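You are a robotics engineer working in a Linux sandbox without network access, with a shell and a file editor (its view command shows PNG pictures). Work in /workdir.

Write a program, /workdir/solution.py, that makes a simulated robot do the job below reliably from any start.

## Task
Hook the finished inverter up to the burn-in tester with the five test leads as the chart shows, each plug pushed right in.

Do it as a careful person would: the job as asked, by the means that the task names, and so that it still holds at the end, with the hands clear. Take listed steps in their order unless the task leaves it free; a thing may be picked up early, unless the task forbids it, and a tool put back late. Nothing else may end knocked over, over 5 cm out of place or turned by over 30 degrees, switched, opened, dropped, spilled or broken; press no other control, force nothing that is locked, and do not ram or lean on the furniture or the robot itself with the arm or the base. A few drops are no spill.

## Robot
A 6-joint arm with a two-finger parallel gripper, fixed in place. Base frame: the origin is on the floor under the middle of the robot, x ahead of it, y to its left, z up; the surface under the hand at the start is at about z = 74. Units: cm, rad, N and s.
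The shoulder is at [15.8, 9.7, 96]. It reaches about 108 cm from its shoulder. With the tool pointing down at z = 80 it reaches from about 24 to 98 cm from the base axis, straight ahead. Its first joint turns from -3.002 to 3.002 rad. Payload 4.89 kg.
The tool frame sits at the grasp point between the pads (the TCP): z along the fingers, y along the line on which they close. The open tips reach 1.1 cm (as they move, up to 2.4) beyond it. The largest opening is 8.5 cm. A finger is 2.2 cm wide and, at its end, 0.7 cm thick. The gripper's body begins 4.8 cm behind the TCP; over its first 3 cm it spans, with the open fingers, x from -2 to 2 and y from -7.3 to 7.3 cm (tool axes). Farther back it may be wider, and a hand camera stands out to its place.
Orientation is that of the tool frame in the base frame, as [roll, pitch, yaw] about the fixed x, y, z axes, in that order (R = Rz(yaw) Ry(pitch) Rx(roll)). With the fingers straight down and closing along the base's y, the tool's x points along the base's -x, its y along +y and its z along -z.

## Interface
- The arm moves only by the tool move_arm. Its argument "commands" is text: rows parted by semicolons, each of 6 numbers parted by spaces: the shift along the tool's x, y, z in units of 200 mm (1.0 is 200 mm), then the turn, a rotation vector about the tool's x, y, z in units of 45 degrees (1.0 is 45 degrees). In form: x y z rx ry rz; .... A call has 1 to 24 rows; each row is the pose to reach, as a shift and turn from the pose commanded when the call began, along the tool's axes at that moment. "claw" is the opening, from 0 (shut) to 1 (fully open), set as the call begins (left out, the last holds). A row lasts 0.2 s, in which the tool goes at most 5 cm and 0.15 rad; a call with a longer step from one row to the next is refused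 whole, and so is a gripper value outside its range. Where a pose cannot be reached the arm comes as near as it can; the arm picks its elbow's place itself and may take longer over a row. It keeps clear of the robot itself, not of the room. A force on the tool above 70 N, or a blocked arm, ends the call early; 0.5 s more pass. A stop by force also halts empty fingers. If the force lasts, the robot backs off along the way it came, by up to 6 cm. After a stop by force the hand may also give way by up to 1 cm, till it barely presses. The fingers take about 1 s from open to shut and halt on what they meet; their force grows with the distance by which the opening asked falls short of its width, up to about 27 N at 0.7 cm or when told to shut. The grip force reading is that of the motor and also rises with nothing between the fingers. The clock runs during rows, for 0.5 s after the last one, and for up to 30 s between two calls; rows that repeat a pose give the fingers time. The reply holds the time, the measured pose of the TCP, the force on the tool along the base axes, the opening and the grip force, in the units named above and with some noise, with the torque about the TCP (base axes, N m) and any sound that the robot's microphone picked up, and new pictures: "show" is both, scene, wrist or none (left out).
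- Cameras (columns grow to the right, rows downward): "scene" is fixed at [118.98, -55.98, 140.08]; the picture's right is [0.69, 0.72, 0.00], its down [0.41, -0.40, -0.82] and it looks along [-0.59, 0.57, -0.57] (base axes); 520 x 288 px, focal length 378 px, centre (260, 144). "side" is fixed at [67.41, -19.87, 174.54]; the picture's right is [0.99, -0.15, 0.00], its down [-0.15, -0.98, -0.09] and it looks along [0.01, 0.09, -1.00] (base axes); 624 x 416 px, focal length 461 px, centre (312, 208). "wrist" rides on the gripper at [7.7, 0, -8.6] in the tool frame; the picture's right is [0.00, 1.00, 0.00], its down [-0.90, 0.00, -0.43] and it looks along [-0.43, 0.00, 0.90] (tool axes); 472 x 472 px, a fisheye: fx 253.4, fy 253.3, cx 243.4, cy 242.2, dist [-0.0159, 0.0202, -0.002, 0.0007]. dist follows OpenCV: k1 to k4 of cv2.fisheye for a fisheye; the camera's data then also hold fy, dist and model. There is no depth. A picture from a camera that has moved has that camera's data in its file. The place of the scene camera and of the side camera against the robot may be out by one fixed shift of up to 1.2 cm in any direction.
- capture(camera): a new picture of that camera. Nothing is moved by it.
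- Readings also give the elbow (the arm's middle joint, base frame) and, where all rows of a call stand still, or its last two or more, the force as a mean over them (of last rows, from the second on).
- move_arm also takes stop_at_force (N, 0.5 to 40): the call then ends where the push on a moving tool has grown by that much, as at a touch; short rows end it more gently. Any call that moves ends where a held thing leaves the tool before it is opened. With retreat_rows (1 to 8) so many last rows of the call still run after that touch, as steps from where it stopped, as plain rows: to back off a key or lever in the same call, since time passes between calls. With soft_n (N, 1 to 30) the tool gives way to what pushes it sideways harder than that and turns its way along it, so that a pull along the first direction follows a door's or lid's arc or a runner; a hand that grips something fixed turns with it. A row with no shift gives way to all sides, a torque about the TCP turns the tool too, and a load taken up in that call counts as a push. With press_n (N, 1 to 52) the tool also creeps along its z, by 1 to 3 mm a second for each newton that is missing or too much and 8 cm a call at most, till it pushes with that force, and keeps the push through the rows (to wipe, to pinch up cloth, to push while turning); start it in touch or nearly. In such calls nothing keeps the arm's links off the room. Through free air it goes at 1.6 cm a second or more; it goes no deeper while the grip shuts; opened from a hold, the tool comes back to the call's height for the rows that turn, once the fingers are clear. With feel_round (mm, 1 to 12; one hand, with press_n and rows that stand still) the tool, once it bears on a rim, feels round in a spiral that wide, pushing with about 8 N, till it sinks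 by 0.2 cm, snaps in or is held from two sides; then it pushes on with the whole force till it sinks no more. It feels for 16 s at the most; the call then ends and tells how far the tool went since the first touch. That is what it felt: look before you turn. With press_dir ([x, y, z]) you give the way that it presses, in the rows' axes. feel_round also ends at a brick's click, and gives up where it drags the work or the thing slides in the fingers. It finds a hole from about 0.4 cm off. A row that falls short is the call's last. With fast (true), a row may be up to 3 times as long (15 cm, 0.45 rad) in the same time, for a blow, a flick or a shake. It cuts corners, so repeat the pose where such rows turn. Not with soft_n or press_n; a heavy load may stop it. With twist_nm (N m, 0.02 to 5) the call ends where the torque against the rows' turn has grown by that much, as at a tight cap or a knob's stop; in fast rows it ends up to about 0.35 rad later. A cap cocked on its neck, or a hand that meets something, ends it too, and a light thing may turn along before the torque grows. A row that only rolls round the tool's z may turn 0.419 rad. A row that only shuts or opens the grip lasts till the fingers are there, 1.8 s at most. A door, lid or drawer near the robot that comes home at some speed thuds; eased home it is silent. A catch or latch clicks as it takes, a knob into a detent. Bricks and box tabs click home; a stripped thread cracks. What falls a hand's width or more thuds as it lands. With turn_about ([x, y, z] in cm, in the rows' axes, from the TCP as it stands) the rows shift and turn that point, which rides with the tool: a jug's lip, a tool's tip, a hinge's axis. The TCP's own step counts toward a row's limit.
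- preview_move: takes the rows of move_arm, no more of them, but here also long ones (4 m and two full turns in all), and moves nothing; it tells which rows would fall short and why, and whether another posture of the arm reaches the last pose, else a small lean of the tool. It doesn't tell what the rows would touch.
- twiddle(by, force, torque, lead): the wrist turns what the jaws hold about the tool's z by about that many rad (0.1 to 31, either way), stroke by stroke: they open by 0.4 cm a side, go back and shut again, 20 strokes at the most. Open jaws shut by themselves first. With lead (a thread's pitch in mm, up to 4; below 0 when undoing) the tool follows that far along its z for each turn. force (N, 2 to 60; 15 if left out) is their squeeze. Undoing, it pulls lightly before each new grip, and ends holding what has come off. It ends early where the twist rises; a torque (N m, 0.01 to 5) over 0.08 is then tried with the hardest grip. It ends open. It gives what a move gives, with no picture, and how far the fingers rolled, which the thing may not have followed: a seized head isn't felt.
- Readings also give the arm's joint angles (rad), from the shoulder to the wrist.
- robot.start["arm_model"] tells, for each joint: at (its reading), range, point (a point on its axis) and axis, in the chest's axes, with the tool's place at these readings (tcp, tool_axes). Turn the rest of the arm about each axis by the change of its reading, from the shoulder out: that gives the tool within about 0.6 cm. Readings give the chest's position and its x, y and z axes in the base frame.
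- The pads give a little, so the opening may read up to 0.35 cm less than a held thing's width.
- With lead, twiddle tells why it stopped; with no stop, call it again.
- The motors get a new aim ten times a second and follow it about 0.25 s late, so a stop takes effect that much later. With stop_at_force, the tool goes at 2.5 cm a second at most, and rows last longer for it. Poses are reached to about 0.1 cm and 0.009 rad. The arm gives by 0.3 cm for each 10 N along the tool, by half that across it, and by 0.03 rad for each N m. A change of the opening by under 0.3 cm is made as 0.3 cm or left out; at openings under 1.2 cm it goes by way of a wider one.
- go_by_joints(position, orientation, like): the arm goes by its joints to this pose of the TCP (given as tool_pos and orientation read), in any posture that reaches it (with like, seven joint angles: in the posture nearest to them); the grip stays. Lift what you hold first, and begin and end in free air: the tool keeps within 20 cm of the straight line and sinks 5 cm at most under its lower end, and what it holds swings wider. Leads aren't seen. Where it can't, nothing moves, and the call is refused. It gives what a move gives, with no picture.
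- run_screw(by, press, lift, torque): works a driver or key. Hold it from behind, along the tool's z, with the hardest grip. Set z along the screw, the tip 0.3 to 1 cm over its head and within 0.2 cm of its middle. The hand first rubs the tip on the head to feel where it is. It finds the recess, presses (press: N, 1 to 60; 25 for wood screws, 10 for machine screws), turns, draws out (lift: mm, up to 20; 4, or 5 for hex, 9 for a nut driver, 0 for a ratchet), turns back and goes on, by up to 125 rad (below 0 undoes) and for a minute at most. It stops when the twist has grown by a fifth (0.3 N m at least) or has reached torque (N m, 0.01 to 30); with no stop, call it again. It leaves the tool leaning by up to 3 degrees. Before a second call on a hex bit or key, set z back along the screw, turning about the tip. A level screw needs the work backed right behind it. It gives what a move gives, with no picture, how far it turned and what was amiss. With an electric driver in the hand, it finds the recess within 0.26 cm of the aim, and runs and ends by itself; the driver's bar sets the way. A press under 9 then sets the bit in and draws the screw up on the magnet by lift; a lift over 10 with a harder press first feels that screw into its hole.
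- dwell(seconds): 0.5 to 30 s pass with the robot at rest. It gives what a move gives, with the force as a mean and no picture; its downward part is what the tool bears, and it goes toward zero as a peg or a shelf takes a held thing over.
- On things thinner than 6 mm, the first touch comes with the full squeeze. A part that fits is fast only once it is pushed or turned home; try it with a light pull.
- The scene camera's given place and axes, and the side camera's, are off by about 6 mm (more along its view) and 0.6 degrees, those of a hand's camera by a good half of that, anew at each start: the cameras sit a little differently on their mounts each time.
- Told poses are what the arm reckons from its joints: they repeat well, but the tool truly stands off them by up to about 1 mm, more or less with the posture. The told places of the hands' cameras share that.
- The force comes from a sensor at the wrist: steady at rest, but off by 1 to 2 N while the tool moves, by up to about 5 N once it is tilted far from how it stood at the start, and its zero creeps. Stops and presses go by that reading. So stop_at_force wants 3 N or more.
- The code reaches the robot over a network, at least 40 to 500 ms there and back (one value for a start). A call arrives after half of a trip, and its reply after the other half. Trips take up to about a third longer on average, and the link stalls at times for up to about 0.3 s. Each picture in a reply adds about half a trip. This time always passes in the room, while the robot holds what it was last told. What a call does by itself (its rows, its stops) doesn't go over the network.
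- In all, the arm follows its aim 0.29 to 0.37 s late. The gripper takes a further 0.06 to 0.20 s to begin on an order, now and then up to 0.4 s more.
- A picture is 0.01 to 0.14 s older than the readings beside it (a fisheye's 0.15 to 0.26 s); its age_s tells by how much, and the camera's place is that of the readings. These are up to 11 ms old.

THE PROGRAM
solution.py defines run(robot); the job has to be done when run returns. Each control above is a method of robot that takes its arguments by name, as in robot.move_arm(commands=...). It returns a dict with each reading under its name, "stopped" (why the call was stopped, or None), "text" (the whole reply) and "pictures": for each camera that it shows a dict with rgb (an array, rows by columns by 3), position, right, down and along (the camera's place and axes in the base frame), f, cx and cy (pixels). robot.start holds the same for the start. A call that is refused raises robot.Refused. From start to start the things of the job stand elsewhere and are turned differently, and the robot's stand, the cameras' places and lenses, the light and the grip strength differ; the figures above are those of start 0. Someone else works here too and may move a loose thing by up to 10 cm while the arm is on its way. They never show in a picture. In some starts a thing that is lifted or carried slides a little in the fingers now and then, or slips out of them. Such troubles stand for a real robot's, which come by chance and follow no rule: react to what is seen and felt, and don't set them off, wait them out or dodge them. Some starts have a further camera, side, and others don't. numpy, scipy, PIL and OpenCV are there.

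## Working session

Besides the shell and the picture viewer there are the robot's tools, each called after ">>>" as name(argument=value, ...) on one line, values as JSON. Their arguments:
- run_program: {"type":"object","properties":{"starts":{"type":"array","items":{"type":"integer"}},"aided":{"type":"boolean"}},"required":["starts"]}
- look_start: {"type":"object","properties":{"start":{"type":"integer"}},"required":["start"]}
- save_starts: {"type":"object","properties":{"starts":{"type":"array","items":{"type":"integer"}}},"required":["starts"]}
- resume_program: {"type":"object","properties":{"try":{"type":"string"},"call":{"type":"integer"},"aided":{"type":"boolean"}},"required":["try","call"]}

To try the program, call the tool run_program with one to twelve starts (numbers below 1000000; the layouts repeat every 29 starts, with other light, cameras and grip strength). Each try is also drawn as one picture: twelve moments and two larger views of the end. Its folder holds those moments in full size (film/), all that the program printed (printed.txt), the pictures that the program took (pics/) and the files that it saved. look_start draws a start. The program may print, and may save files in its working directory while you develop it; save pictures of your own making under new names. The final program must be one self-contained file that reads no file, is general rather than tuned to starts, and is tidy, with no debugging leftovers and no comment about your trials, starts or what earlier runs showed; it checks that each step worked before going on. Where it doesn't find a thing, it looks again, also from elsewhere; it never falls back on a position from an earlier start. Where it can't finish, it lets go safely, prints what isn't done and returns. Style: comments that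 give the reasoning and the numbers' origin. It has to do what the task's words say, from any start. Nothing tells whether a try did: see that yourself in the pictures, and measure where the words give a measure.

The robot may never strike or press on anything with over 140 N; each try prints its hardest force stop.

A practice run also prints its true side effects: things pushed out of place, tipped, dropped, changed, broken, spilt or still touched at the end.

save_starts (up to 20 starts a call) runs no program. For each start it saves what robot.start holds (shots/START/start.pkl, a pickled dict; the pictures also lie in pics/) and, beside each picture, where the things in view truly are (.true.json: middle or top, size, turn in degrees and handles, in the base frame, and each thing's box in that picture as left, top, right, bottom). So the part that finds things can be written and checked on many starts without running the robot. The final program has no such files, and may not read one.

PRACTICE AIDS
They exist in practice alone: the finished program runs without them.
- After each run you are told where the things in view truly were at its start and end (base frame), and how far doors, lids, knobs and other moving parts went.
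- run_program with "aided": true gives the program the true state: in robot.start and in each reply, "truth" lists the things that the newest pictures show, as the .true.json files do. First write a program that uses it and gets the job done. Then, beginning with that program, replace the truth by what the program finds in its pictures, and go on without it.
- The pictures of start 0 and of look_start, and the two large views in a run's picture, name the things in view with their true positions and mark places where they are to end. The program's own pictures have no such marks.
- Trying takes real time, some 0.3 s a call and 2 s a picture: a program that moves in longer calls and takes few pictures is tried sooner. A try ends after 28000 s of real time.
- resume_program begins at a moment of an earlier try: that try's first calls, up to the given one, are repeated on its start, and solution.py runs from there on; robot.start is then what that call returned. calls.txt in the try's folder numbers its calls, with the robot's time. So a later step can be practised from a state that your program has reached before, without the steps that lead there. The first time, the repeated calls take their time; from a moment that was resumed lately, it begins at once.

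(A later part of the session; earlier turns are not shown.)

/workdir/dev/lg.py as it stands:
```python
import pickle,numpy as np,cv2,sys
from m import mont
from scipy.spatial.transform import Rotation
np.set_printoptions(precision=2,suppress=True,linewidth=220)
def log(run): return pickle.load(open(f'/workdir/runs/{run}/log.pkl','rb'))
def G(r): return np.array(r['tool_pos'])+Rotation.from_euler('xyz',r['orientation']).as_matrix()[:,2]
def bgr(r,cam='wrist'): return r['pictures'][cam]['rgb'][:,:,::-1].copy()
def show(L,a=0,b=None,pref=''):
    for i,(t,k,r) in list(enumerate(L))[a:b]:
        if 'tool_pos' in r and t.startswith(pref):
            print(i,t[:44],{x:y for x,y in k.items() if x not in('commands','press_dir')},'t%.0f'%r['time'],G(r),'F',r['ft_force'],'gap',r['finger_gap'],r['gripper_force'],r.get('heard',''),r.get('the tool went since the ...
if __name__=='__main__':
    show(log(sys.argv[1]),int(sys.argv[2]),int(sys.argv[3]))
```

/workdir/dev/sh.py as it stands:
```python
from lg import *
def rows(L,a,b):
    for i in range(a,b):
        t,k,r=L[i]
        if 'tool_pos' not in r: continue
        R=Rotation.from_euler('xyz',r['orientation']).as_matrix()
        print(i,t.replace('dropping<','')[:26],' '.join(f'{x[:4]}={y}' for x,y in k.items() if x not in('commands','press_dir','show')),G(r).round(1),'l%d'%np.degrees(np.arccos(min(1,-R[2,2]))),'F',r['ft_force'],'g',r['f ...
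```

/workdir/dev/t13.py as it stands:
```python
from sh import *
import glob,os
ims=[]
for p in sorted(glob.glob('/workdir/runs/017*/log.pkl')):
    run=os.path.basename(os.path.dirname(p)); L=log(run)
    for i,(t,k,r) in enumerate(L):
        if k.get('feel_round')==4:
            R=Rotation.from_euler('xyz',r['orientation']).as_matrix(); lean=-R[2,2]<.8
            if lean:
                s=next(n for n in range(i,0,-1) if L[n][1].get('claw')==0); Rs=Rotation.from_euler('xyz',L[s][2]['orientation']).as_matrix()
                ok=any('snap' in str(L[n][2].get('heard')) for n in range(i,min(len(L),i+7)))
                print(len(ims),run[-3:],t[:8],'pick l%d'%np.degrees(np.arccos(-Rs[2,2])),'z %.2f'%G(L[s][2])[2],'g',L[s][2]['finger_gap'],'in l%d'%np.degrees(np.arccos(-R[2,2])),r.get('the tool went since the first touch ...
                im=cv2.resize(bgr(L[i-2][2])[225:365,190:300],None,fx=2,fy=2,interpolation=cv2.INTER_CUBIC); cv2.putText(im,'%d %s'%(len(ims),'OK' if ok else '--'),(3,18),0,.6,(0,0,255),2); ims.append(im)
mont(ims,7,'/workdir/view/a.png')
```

```bash
cd /workdir/dev; sed -i 's/017\*/018*/' t13.py; python t13.py; cat > t15.py <<'E'
from sh import *
import glob,os
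for p in sorted(glob.glob('/workdir/runs/01[78]*/log.pkl')):
    run=os.path.basename(os.path.dirname(p)); L=log(run)
    for i,(t,k,r) in enumerate(L):
        s=r.get('stopped') or ''
        if s and not any(w in s for w in('changed by as much','it sank','left the tool')): print(run,s[:90]); rows(L,i-1,i+1)
E
python t15.py
```

```text
0 213 green I  pick l28 z 81.11 g 1.27 in l53 [-0.28, -0.07, -1.44] z 84.29 True OK
1 213 blue I p pick l27 z 81.08 g 1.27 in l63 [-0.03, -0.02, -0.7] z 82.92 True OK
2 213 red I pr pick l28 z 81.10 g 1.27 in l67 [-0.01, 0.07, -1.02] z 83.65 True OK
3 215 brown T  pick l28 z 81.20 g 1.23 in l63 [0.04, -0.09, -0.77] z 83.48 True --
4 215 red I pr pick l27 z 81.20 g 1.23 in l62 [-0.25, -0.03, -0.19] z 84.16 True --
5 215 red I pr pick l27 z 81.14 g 1.29 in l62 [0.31, -0.16, -0.2] z 84.04 True --
6 215 red I pr pick l28 z 81.22 g 1.23 in l65 [-0.08, -0.24, -0.89] z 83.60 True OK
7 220 blue T p pick l27 z 81.08 g 1.29 in l63 [0.26, 0.11, -0.94] z 84.06 True --
8 220 brown T  pick l28 z 81.17 g 1.26 in l61 [0.28, 0.2, -0.41] z 84.05 True --
9 220 brown T  pick l27 z 81.19 g 1.29 in l54 [0.22, -0.16, -0.59] z 83.46 False --
10 220 brown T  pick l27 z 81.17 g 1.29 in l64 [0.31, 0.1, -0.87] z 83.59 True --
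11 220 black T  pick l28 z 81.09 g 1.29 in l62 [0.3, 0.4, -0.18] z 83.74 False --
12 222 blue T p pick l25 z 81.19 g 1.25 in l69 [-0.03, -0.08, -0.49] z 83.99 True OK
13 222 brown T  pick l15 z 81.28 g 1.25 in l57 [-0.09, 0.29, -0.64] z 84.09 True --
14 222 black T  pick l27 z 81.11 g 1.28 in l65 [0.01, -0.07, -0.79] z 83.05 True OK
15 223 green T  pick l28 z 81.38 g 1.27 in l69 [-0.18, -1.13, -2.96] z 83.60 True --
16 223 green T  pick l14 z 81.33 g 1.27 in l60 [0.14, -0.12, -1.19] z 83.31 True OK
17 223 blue I p pick l28 z 81.22 g 1.25 in l63 [0.12, -0.06, -0.95] z 83.46 True OK
18 223 black I  pick l27 z 81.19 g 1.27 in l64 [0.05, -0.25, -1.45] z 83.71 True OK
19 224 green I  pick l28 z 81.13 g 1.27 in l64 [0.0, -0.09, -0.77] z 82.95 True OK
20 224 blue T p pick l27 z 81.10 g 1.27 in l62 [0.04, -0.02, -0.71] z 82.92 True OK
21 224 black I  pick l28 z 81.19 g 1.23 in l62 [0.05, 0.06, -0.73] z 83.44 True OK
22 227 green I  pick l28 z 81.17 g 1.24 in l61 [0.05, 0.4, -0.41] z 84.19 True --
23 227 green I  pick l28 z 81.32 g 1.28 in l50 [0.25, -0.14, -0.68] z 83.92 True --
24 227 green I  pick l28 z 81.72 g 1.32 in l51 [0.13, -0.26, -1.3] z 83.91 True OK
25 227 blue I p pick l27 z 81.46 g 1.24 in l62 [-0.34, -0.29, -0.51] z 83.41 False --
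26 227 blue I p pick l27 z 81.36 g 1.24 in l62 [-0.36, 0.06, -0.29] z 83.73 True --
27 228 green T  pick l15 z 81.41 g 1.29 in l64 [0.3, 0.14, -0.68] z 83.92 False --
28 228 green T  pick l28 z 81.21 g 1.29 in l64 [0.03, -0.08, -0.79] z 83.05 True OK
29 228 blue I p pick l27 z 81.31 g 1.21 in l61 [-0.36, 0.12, -0.2] z 84.14 True --
30 228 blue I p pick l28 z 81.22 g 1.25 in l66 [-0.02, -0.09, -0.8] z 83.45 True OK
017_start211 stopped in row 7: the force on the tool passed its limit at 70 N (the readings are from af
240 red T press_on_top<connect stop=4 [79.5 24.8 84.3] l0 F [0.1, -0.1, 0.7] g 0.0 26.9  1: the force on the tool 
241 red T press_down<press_on_ pres=48 [79.6 24.8 83.8] l0 F [-1.3, -0.9, 3.7] g 0.0 26.7 snap 7: the force on the tool 
018_start215 stopped in row 5: the force on the tool passed its limit at 78 N (the readings are from af
278 red I press_on_top<connect stop=4 [53.  -1.4 84.3] l0 F [-0.4, -0.1, 2.1] g 0.0 25.0  1: the force on the tool 
279 red I press_down<press_on_ pres=48 [53.  -1.5 83.8] l0 F [0.2, -0.1, 1.6] g 0.0 24.7 snap 5: the force on the tool 
018_start220 stopped in row 6: the force on the tool passed its limit at 88 N (the readings are from af
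97 blue T press_on_top<connec stop=4 [89.8  3.6 84.9] l0 F [-0.2, -0.2, 1.5] g 0.0 25.0  1: the force on the tool 
98 blue T press_down<press_on pres=48 [89.8  3.6 83.8] l0 F [-1.6, 1.3, 3.1] g 0.0 24.6 snap 6: the force on the tool 
018_start223 stopped in row 5: the force on the tool passed its limit at 96 N (the readings are from af
264 black I press_on_top<conne stop=4 [52.1  8.7 84.3] l0 F [-0.2, 0.3, 2.1] g 0.0 28.4  1: the force on the tool 
265 black I press_down<press_o pres=48 [52.1  8.7 83.8] l0 F [0.8, 0.4, 1.1] g 0.0 28.9 snap 5: the force on the tool 
018_start224 stopped in row 5: the force on the tool passed its limit at 79 N (the readings are from af
58 green I press_on_top<conne stop=4 [74.7  8.7 84.2] l0 F [-0.2, 0.6, 1.2] g 0.0 29.1  1: the force on the tool 
59 green I press_down<press_o pres=48 [74.7  8.6 83.8] l0 F [-0.9, 0.4, 1.9] g 0.0 27.6 snap 5: the force on the tool 
018_start224 stopped in row 7: the force on the tool passed its limit at 71 N (the readings are from af
72 green T press_down<push_in pres=30 [84.4  8.7 81.7] l22 F [-6.8, 2.3, 29.8] g 1.27 38.8  
73 green T press_down<push_in pres=40 [84.5  8.7 81. ] l22 F [-3.5, 1.8, 7.6] g 1.27 38.2 snap 7: the force on the tool 
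018_start227 stopped in row 7: the force on the tool passed its limit at 79 N (the readings are from af
141 green I press_on_top<conne stop=4 [69.8 13.7 84.7] l0 F [0.2, -0.2, 0.1] g 0.0 21.8  1: the force on the tool 
142 green I press_down<press_o pres=48 [69.8 13.7 83.8] l0 F [1.7, -0.7, 2.6] g 0.0 16.5 snap 7: the force on the tool 
```

View /workdir/view/a.png

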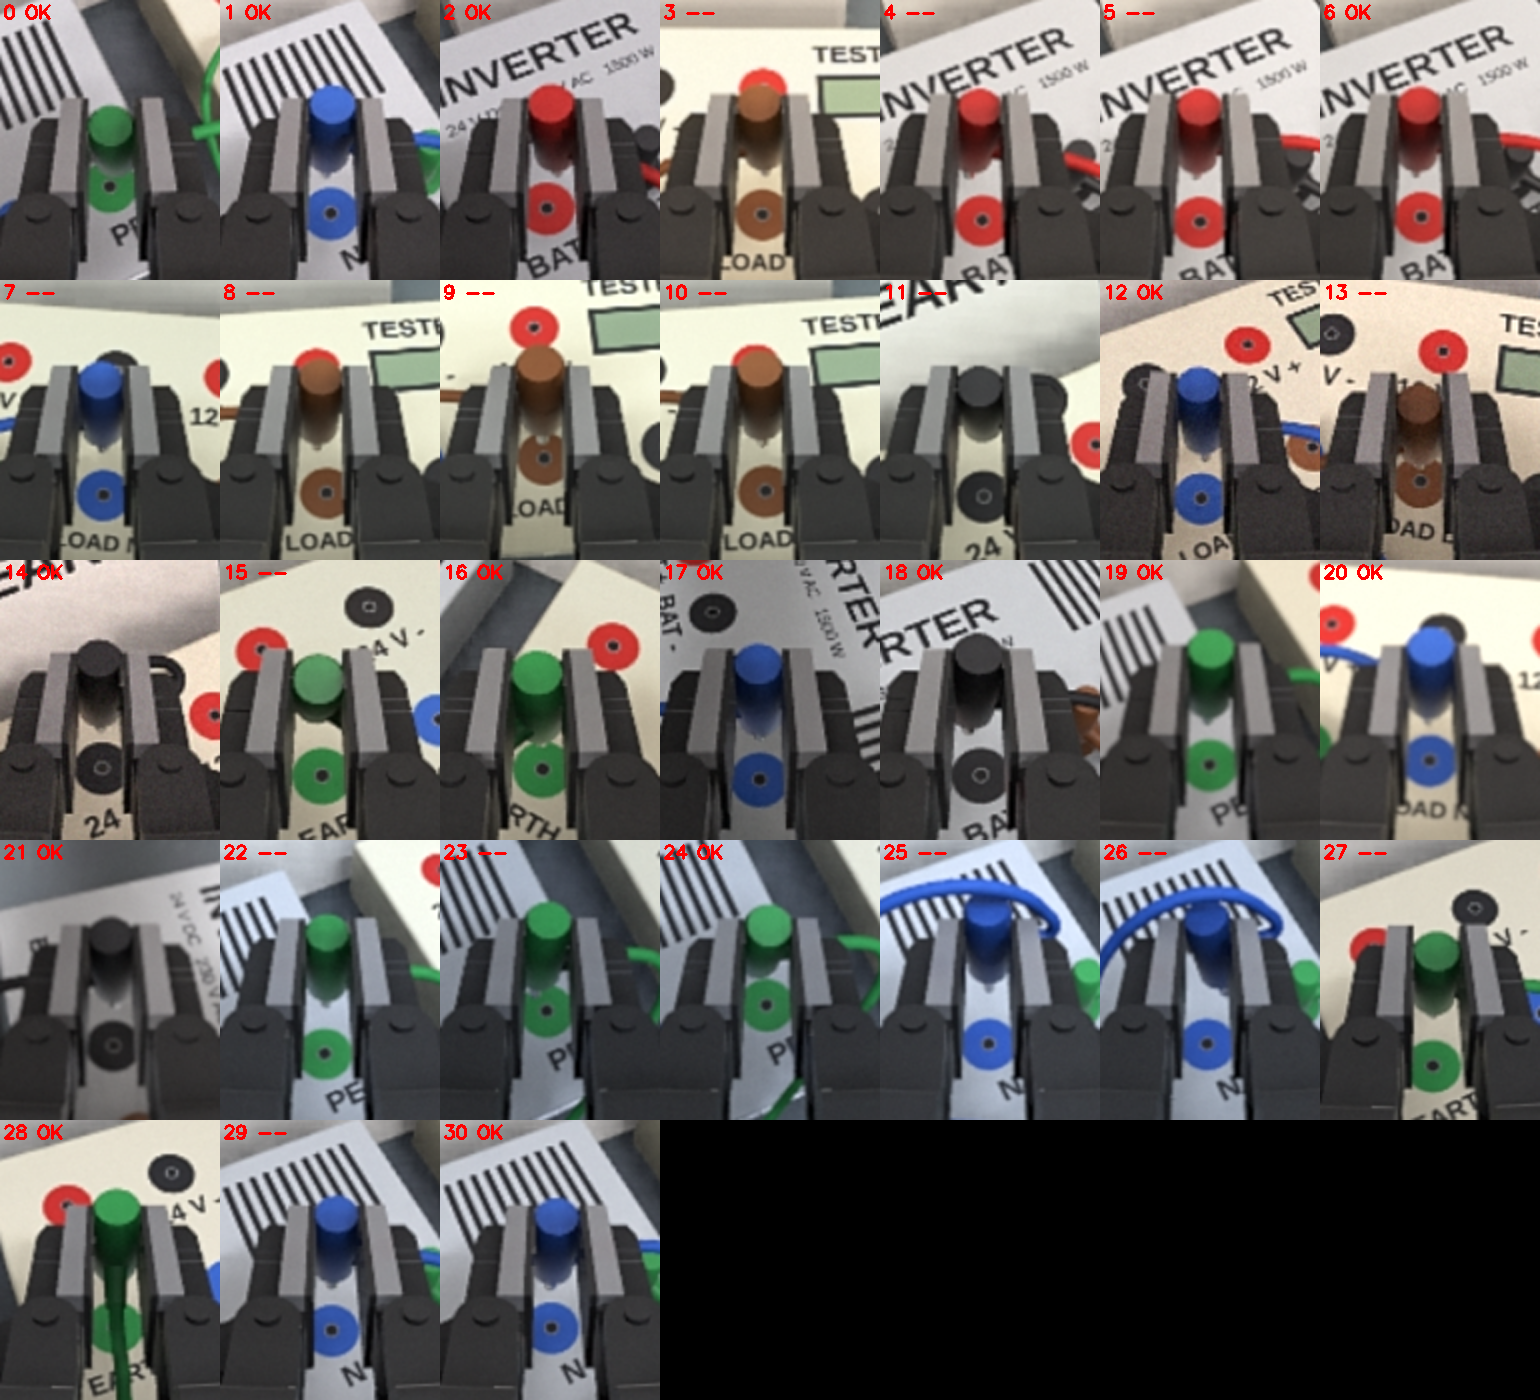

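```bash
cd /workdir/dev; wc -l main.py; sed -n 1,420p main.py
```

```text
1195 main.py
"""Hooks the inverter up to the burn-in tester with the five test leads, as the chart shows.

The wrist camera surveys the bench and calibrates itself on the coloured socket rings. The names on
the chart are matched with the names printed at the sockets. Each plug is then drawn from its rack,
felt into its socket and pressed until it is heard to snap. A plug that slips away is searched for,
picked up and stood upright again. Lengths are in cm, angles in degrees.
"""
import contextlib
import itertools
import math
from collections import namedtuple
from operator import itemgetter

import cv2
import numpy as np
from scipy import ndimage
from scipy.optimize import least_squares
from scipy.spatial.transform import Rotation

# Sizes of the equipment, measured in calibrated pictures.
BENCH_Z = 74.0          # from the task; a first guess only, the survey triangulates the height
BOX_HEIGHT = 5.2        # inverter and tester
RING_R = 1.15           # coloured ring round a socket; the chart's dots are as large
LABEL_OFFSET = 2.1      # a socket's name is printed this far in front of it
PLUG_R = 0.65
PLUG_BODY = 3.2
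PLUG_PIN = 1.8
SLEEVE_AT = 2.3         # the cable's sleeve leaves the plug's side this far under its top
RACKED_TOP = 5.4        # top of a plug in its rack, over the bench
CHART_HEIGHT = 27.0
CHART_AT = (0, 16.5, 8)     # a point of the chart from the middle of the sockets: along their row, back and up

# The hand.
GRIP_AHEAD = 1.0        # the grip point, the middle of the shut pads, lies this far beyond the TCP
FINGERTIP = 1.4         # and the shut tips this far beyond the grip point (2.4 beyond the TCP)
FINGER_HALF = 1.1       # half a finger's width
GRIP_DEPTH = 1.2        # grip point under a plug's top: the tips then stay 0.6 over rack or panel
CLAW = 0.35             # a 3 cm opening takes a plug and still passes between its neighbours
MOST_LEAN = 66          # at a socket this still keeps the gripper's body over the plugs that are in
SHOULDER = (6, 0, 96)   # on the first joint's axis, by the arm's model
ROW_SHIFT, ROW_TURN = 4.5, 0.14     # cm and rad a row, a little under move_arm's limits

HUES = {"red": 0.0, "brown": 22.0, "green": 130.0, "blue": 222.0}
HUE_WINDOWS = {"red": 8.0, "brown": 5.0, "green": 20.0, "blue": 20.0}   # the racks' wood is 11 from brown
COLOURS = [*HUES, "black"]
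SURE = 0.18             # a stray plug's score when body and sleeve show by 0.6 and 0.4
MOST_TRIES = 9          # for each plug; a stray one usually takes two or three
UP = np.array([0.0, 0.0, 1.0])
LEVEL = np.eye(3)

Ring = namedtuple("Ring", "place colour rim rgb")
Grip = namedtuple("Grip", "axes tip")   # for going in: the tool's axes, and from the grip point to the pin's tip
Way = namedtuple("Way", "drawbacks place axes")     # to take a stray plug; the gravest drawback comes first


class Pose(namedtuple("Pose", "top axis cable score")):
    """Of a plug: its top face, the ways toward its pin and along its cable, and how clearly it showed."""

    @property
    def middle(self):
        return self.top + PLUG_BODY / 2 * self.axis

    @property
    def tip(self):
        return self.top + (PLUG_BODY + PLUG_PIN) * self.axis

    def seen_from(self, place, axes):
        return Pose(*np.array([self.top - place, self.axis, self.cable]) @ axes, self.score)

    @property
    def lean(self):
        """For a pose in the tool's axes: the hand's lean at which the plug is upright."""
        return math.degrees(math.atan2(self.axis[0], self.axis[2]))


class Setback(Exception):
    """A step did not work; the message says what was seen or felt."""


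# ---------------------------------------------------------------- geometry

def unit(vectors):
    return np.asarray(vectors, float) / (np.linalg.norm(vectors, axis=-1, keepdims=True) + 1e-9)


def distance(a, b):
    return float(np.linalg.norm(np.subtract(a, b)))


def heading(vector):
    return math.degrees(math.atan2(vector[1], vector[0]))


def compass(degrees):
    return np.array([math.cos(math.radians(degrees)), math.sin(math.radians(degrees)), 0.0])


def wrap(degrees):
    return (degrees + 180) % 360 - 180


def turn(axis, degrees):
    return Rotation.from_rotvec(math.radians(degrees) * unit(axis)).as_matrix()


def spokes(count):
    return np.array([compass(360 * k / count) for k in range(count)])


def grid(centre, half_u, half_v, step, axes=LEVEL):
    """Points of a plane, laid out like a picture: axes[0] to the right, axes[1] upward."""
    u, v = np.meshgrid(np.arange(-half_u, half_u, step), np.arange(half_v, -half_v, -step))
    return centre + u[..., None] * axes[0] + v[..., None] * axes[1]


def peaks(score, least, size):
    found = zip(*np.nonzero((score >= least) & (score == ndimage.maximum_filter(score, size))))
    return sorted(found, key=lambda at: -score[at])


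def ramp(value, low, high):
    return np.clip((value - low) / (high - low), 0, 1)


def hand_axes(yaw, lean=0.0, toward=None):
    """Tool axes with the fingers down and the camera behind them, looking toward the heading `yaw`.

    The fingers lean by `lean` toward the heading `toward`, by default `yaw`.
    """
    hinge = np.cross(compass(yaw if toward is None else toward), UP)
    return turn(hinge, lean) @ turn(UP, yaw) @ np.diag([-1.0, 1.0, -1.0])


def overreach(place, axes):
    """By how much the arm is too short to come down on that pose from 8 cm up; the sizes are its model's.

    The wrist is 25.2 cm behind the grip point and 13.4 cm beside the arm's plane. In that plane a link of
    10 cm, square to the tool, joins it to the long links. Of their 81.7 cm, 0.7 are kept in hand.
    """
    wrist = place + 8 * UP - 25.2 * axes[:, 2] - SHOULDER
    outward = compass(heading(wrist) - math.degrees(math.asin(min(13.4 / np.hypot(*wrist[:2]), 1))))
    link = 10 * unit([-axes[2, 2], axes[:, 2] @ outward])
    return max(distance([wrist @ outward, wrist[2]], link) - 81.0, 0)


def within_reach(place, axes):
    """Those tool axes, leaning away from the robot as far as the reach demands: 2.3 degrees for each cm."""
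    return turn(np.cross(place, UP), 2.3 * overreach(place, axes)) @ axes


def wrist_roll(place, yaw):
    """Roughly the angle of the arm's last joint, which stops at 175; the arm's plane is 15 off the hand."""
    return wrap(yaw - heading(place) + 15)


def allowed_yaw(place, yaw):
    return yaw - wrist_roll(place, yaw) + np.clip(wrist_roll(place, yaw), -165, 165)


def crowding(points, place, axes):
    """How many of the points lie in the hand at that pose, opened to CLAW; the tips' last 0.3 cm may touch.

    The outline is that of body, linkage, knuckles and fingers; a bar across the body holds the camera.
    """
    x, y, z = ((points - place) @ axes).T
    stations = (-8.8, -5.8, -3.3, -2.7, 0.2, FINGERTIP - 0.3)
    gripper = ((np.abs(x) < np.interp(z, stations, (3.8, 2.0, 1.2, 1.2, 1.2, 1.2), right=0))
               & (np.abs(y) < np.interp(z, stations, (6.6, 6.0, 4.9, 3.0, 2.75, 2.3))))
    between_fingers = (np.abs(y) < 0.9) & (z > -3.3)
    bar = (-6.7 < x) & (x < 9.3) & (np.abs(y) < 2.3) & (z < -9.3)
    return int(np.sum(gripper & ~between_fingers | bar))


# ---------------------------------------------------------------- pictures

class View:
    """A picture with its camera. `mount` corrects the told pose: a shift and a turn in camera axes."""

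    def __init__(self, picture, mount):
        self.rgb = picture["rgb"].astype(np.float32)
        self.told_place = np.array(picture["position"], float)
        self.told_axes = Rotation.from_matrix([picture["right"], picture["down"], picture["along"]]).as_matrix()
        self.focal = np.array([picture["f"], picture.get("fy", picture["f"])])
        self.centre = np.array([picture["cx"], picture["cy"]])
        self.dist = picture.get("dist")
        self.mount = mount

    def without_gripper(self):
        """Blanks the wrist picture's dark corners and the wedge that the fingers fill (in rad off axis)."""
        rows, cols = np.indices(self.rgb.shape[:2])
        right, down = (cols - self.centre[0]) / self.focal[0], (rows - self.centre[1]) / self.focal[1]
        fingers = down > 0.055 + 0.5 * np.maximum(np.abs(right) - 0.22, 0)
        self.rgb[fingers | (np.hypot(right, down) > 1.1)] = np.nan
        return self

    def pose(self, mount=None):
        mount = self.mount if mount is None else mount
        return (self.told_place + mount[:3] @ self.told_axes,
                Rotation.from_rotvec(mount[3:]).as_matrix() @ self.told_axes)

    def project(self, points, mount=None):
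        place, axes = self.pose(mount)
        local = (points - place) @ axes.T
        off_axis = np.maximum(np.hypot(local[..., 0], local[..., 1]), 1e-9)
        if self.dist is None:
            radius = off_axis / np.maximum(local[..., 2], 1e-3)
        else:
            angle = np.minimum(np.arctan2(off_axis, local[..., 2]), 1.6)
            radius = angle * np.polyval([*self.dist[::-1], 1.0], angle ** 2)
        return local[..., :2] * (radius / off_axis)[..., None] * self.focal + self.centre

    def sample(self, points, image=None):
        """The colours (or `image`'s values) at a two-dimensional array of points; NaN out of sight."""
        pixels = self.project(points).astype(np.float32)
        return cv2.remap(self.rgb if image is None else image, pixels[..., 0], pixels[..., 1], cv2.INTER_LINEAR,
                         borderValue=(np.nan,) * 3)

    def shows(self, place, radius):
        return bool(np.isfinite(self.sample(place + radius * spokes(8)[None])).all())


def hsv(rgb):
    """Hue in degrees, saturation from 0 to 1 and value from 0 to 255."""
    flat = np.nan_to_num(rgb).astype(np.float32).reshape(1, -1, 3)
    return np.moveaxis(cv2.cvtColor(flat, cv2.COLOR_RGB2HSV).reshape(np.shape(rgb)), -1, 0)


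def name_colour(rgb):
    hue, saturation, _ = hsv(rgb)
    return "black" if saturation < 0.3 else min(HUES, key=lambda name: abs(wrap(hue - HUES[name])))


# ---------------------------------------------------------------- sockets

def fit_rim(view, centre, axes):
    """Fits a circle to the dark-to-light edge round `centre`; gives its middle and the share of rim on it."""
    ways = spokes(48)
    radii = RING_R + np.arange(-0.5, 0.51, 0.025)
    terms = np.c_[ways[:, :2], np.ones(len(ways))]      # shift in the plane, change of radius
    for _ in range(2):
        profiles = view.sample(centre + (ways @ axes)[:, None] * radii[:, None]).sum(-1)
        edge = np.nan_to_num(ndimage.gaussian_filter1d(profiles, 2.0, axis=1, order=1))[:, 4:-4]
        weight = np.clip(edge.max(1) / max(np.percentile(edge.max(1), 70), 1e-6), 0, 1)
        found = radii[4:-4][edge.argmax(1)] - RING_R
        fit = np.zeros(3)
        for tolerance in (0.3, 0.2, 0.12, 0.08, 0.05, 0.05):    # a cable across the rim drops out by steps
            trusted = terms.T * weight / (1 + ((found - terms @ fit) / tolerance) ** 2) ** 2
            fit = np.linalg.solve(trusted @ terms + np.diag([0.1, 0.1, 2.0]), trusted @ found)
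        centre = centre + fit[:2] @ axes[:2]
    return centre, float(np.mean((np.abs(found - terms @ fit) < 0.09) & (weight > 0.3)))


def find_rings(view, centre, half, least, axes=LEVEL):
    """Coloured discs on a light ground in a plane, with at least the share `least` of their rim in sight."""
    step = 0.15
    points = grid(centre, half, half, step, axes)
    light = np.log(view.sample(points).min(-1) + 8)

    def light_at(offset):
        warp = np.float32([[1, 0, -offset[0] / step], [0, 1, offset[1] / step]])
        return cv2.warpAffine(light, warp, light.shape[::-1], borderValue=np.nan)

    # Each spoke casts one vote at most, so that a few strong edges cannot pass for a disc.
    votes = [np.clip((light_at(way * (RING_R + 0.3)) - light_at(way * (RING_R - 0.3))) / 0.3, -1, 1)
             for way in spokes(16)]
    rings = []
    for at in peaks(cv2.GaussianBlur(np.nan_to_num(votes).mean(0), (0, 0), 1.0), least, 15):
        place, rim = fit_rim(view, points[at], axes)
        band = view.sample(place + 0.75 * (spokes(24) @ axes)[None])[0]
        if rim >= least and np.isfinite(band).any():
            rgb = np.nanmedian(band, 0)
            rings.append(Ring(place, name_colour(rgb), rim, rgb))
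    return rings


def follow_rings(views, centre):
    """For each ring that at least three views agree on, its sightings by the view's index.

    The chart's dots lie in another plane, so they land somewhere else in each view and drop out.
    """
    tracks = []
    for index, view in enumerate(views):
        for ring in find_rings(view, centre, 36, 0.85):
            near = [track for track in tracks if index not in track
                    and any(distance(ring.place, other.place) < 1.5 for other in track.values())]
            if near:
                near[0][index] = ring
            else:
                tracks.append({index: ring})
    return [track for track in tracks if len(track) >= 3]


def adjust(views, tracks):
    """Fits the rings' places and the camera's mount to all sightings; also gives the misfit in pixels."""
    seen = [[k for k, track in enumerate(tracks) if index in track] for index in range(len(views))]
    pixels = [view.project(np.reshape([tracks[k][index].place for k in seen[index]], (-1, 3)))
              for index, view in enumerate(views)]
    first = np.array([next(iter(track.values())).place for track in tracks])

    def places(guess):
        return np.c_[guess[7:].reshape(-1, 2), np.full(len(tracks), guess[6])]

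    def misses(guess):
        return np.concatenate([(view.project(places(guess)[ks], guess[:6]) - at).ravel()
                               for view, ks, at in zip(views, seen, pixels)])

    # Rims are good to 0.2 px; by the task's figures the mount is some 0.35 cm and 0.007 rad off.
    best = least_squares(lambda guess: np.r_[misses(guess) / 0.2, guess[:3] / 0.35, guess[3:6] / 0.007],
                         np.r_[views[0].mount, first[0, 2], first[:, :2].ravel()], loss="soft_l1", x_scale="jac").x
    return places(best), best[:6], np.percentile(np.abs(misses(best)), 90)


def calibrate(views, centre):
    """Finds the sockets and corrects the views' mount, whose told value is too rough for a 0.4 cm hole.

    The hand is turned differently in each view, so the rings agree only for the true mount.
    """
    for _ in range(2):      # the second round sees the rings through the corrected camera
        tracks = follow_rings(views, centre)
        if len(tracks) < 2 * len(COLOURS):
            raise Setback(f"only {len(tracks)} sockets were seen")
        places, mount, misfit = adjust(views, tracks)
        centre = places.mean(0)
        for view in views:
            view.mount = mount
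    # The first and last view show everything, so a box that was moved meanwhile is missing from one.
    if misfit > 1.0 or any(sum(index not in track for track in tracks) > 2 for index in (0, len(views) - 1)):
        raise Setback("the pictures of the sockets do not agree")
    colours = [np.median([ring.rgb for ring in track.values()], 0) for track in tracks]
    return [Ring(place, name_colour(rgb), 1.0, rgb) for place, rgb in zip(places, colours)]


class Box:
    """The inverter or the tester as a rigid pattern of rings, which someone may shift."""

    def __init__(self, name, rings):
        self.name = name
        self.places = np.array([ring.place for ring in rings])
        self.colours = [ring.colour for ring in rings]

    def laid_on(self, pairs):
        """The pattern, shifted and turned onto pairs of (its socket's index, ring seen)."""
        weights = np.array([ring.rim for _, ring in pairs]) ** 4
        old, new = self.places[[k for k, _ in pairs]], np.array([ring.place for _, ring in pairs])
        old_middle, new_middle = weights @ old / weights.sum(), weights @ new / weights.sum()
        a, b = old - old_middle, new - new_middle
        angle = heading([weights @ np.sum(a * b, 1), weights @ np.cross(a, b)[:, 2]]) if len(pairs) > 1 else 0.0
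        return (self.places - old_middle) @ turn(UP, angle).T + new_middle

    def follow(self, view):
        """Updates the box's place from a picture; gives the indices of the sockets that were seen."""
        rings = find_rings(view, self.places.mean(0), 24, 0.5)
        pairs = [(k, ring) for k, colour in enumerate(self.colours) for ring in rings if ring.colour == colour]

        def agreeing(places):
            return [(k, ring) for k, ring in pairs if distance(places[k], ring.place) < 0.5]

        best = agreeing(self.places)
        for (j, a), (k, b) in itertools.combinations(pairs, 2):
            if j != k and abs(distance(a.place, b.place) - distance(*self.places[[j, k]])) < 0.4:
                others = agreeing(self.laid_on([(j, a), (k, b)]))
                if len(others) > max(len(best), 2):     # any two rings fit somewhere; a move takes three
                    best = others
        if best:
            self.places = self.laid_on(best)
        return [k for k, _ in best]


# ---------------------------------------------------------------- chart

def lettering(view, centre, half_u, half_v, axes):
    """The line of print in a patch, cut to its outline and scaled to one size for comparing.

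    Blur makes a minus sign faint, so there is one version for each of two ink thresholds.
    """
    grey = view.sample(grid(centre, half_u, half_v, half_v / 30, axes)).mean(-1)
    if not np.isfinite(grey).all():
        return []
    ink = 1 - grey / (ndimage.grey_closing(grey, 30) + 1)       # closing over half the height leaves bare paper
    versions = []
    for share in (0.3, 0.45):
        blots, _ = ndimage.label(ink > max(share * np.percentile(ink, 99), 0.05))
        cut = np.r_[0, blots[0], blots[-1], blots[:, 0], blots[:, -1]]      # bits of rings or of other lines
        rows, cols = np.nonzero(~np.isin(blots, cut))
        if len(rows) > 40:
            line = ink[rows.min():rows.max() + 1, cols.min():cols.max() + 1]
            line = cv2.GaussianBlur(cv2.resize(line, (64, 20), interpolation=cv2.INTER_AREA), (0, 0), 1.5)
            versions.append(unit((line - line.mean()).ravel()))
    return versions


def read_chart(view, centre, axes):
    """For each lead's colour, the print at the left (inverter) and right (tester) end of its bar."""
    entries = {}
    for a, b in itertools.permutations(find_rings(view, centre, 22, 0.6, axes), 2):
        span = (b.place - a.place) @ axes[0]
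        if a.colour != b.colour or span < 6:
            continue
        paper = view.sample(a.place + 1.5 * (spokes(8) @ axes)[None]).min(-1).max()
        if not (view.sample(np.linspace(a.place, b.place, 20)[None]).min(-1) < 0.7 * paper).all():
            continue
        along = unit(b.place - a.place)
        frame = np.array([along, np.cross(axes[2], along), axes[2]])
        # The names begin just past the dots and are up to two thirds as long as the bar.
        entries[a.colour] = [lettering(view, dot.place + way * 0.48 * span * along, 0.38 * span, 0.12 * span, frame)
                             for dot, way in ((a, -1), (b, 1))]
    return entries


def named_socket(name, labels):
    """The key of the label that reads like `name`, or None if none clearly does.

    "24 V" correlates with itself by over 0.9 and with "12 V" by up to 0.8, so the bar is high
    where a colour has more sockets than its lead needs.
    """
    scores = {key: max((a @ b for a in name for b in label), default=0.0) for key, label in labels.items()}
    second, best = ([0.0, 0.0] + sorted(scores.values()))[-2:]
    return max(scores, key=scores.get) if best > max(0.86 if len(labels) > 2 else 0.6, second + 0.08) else None
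```

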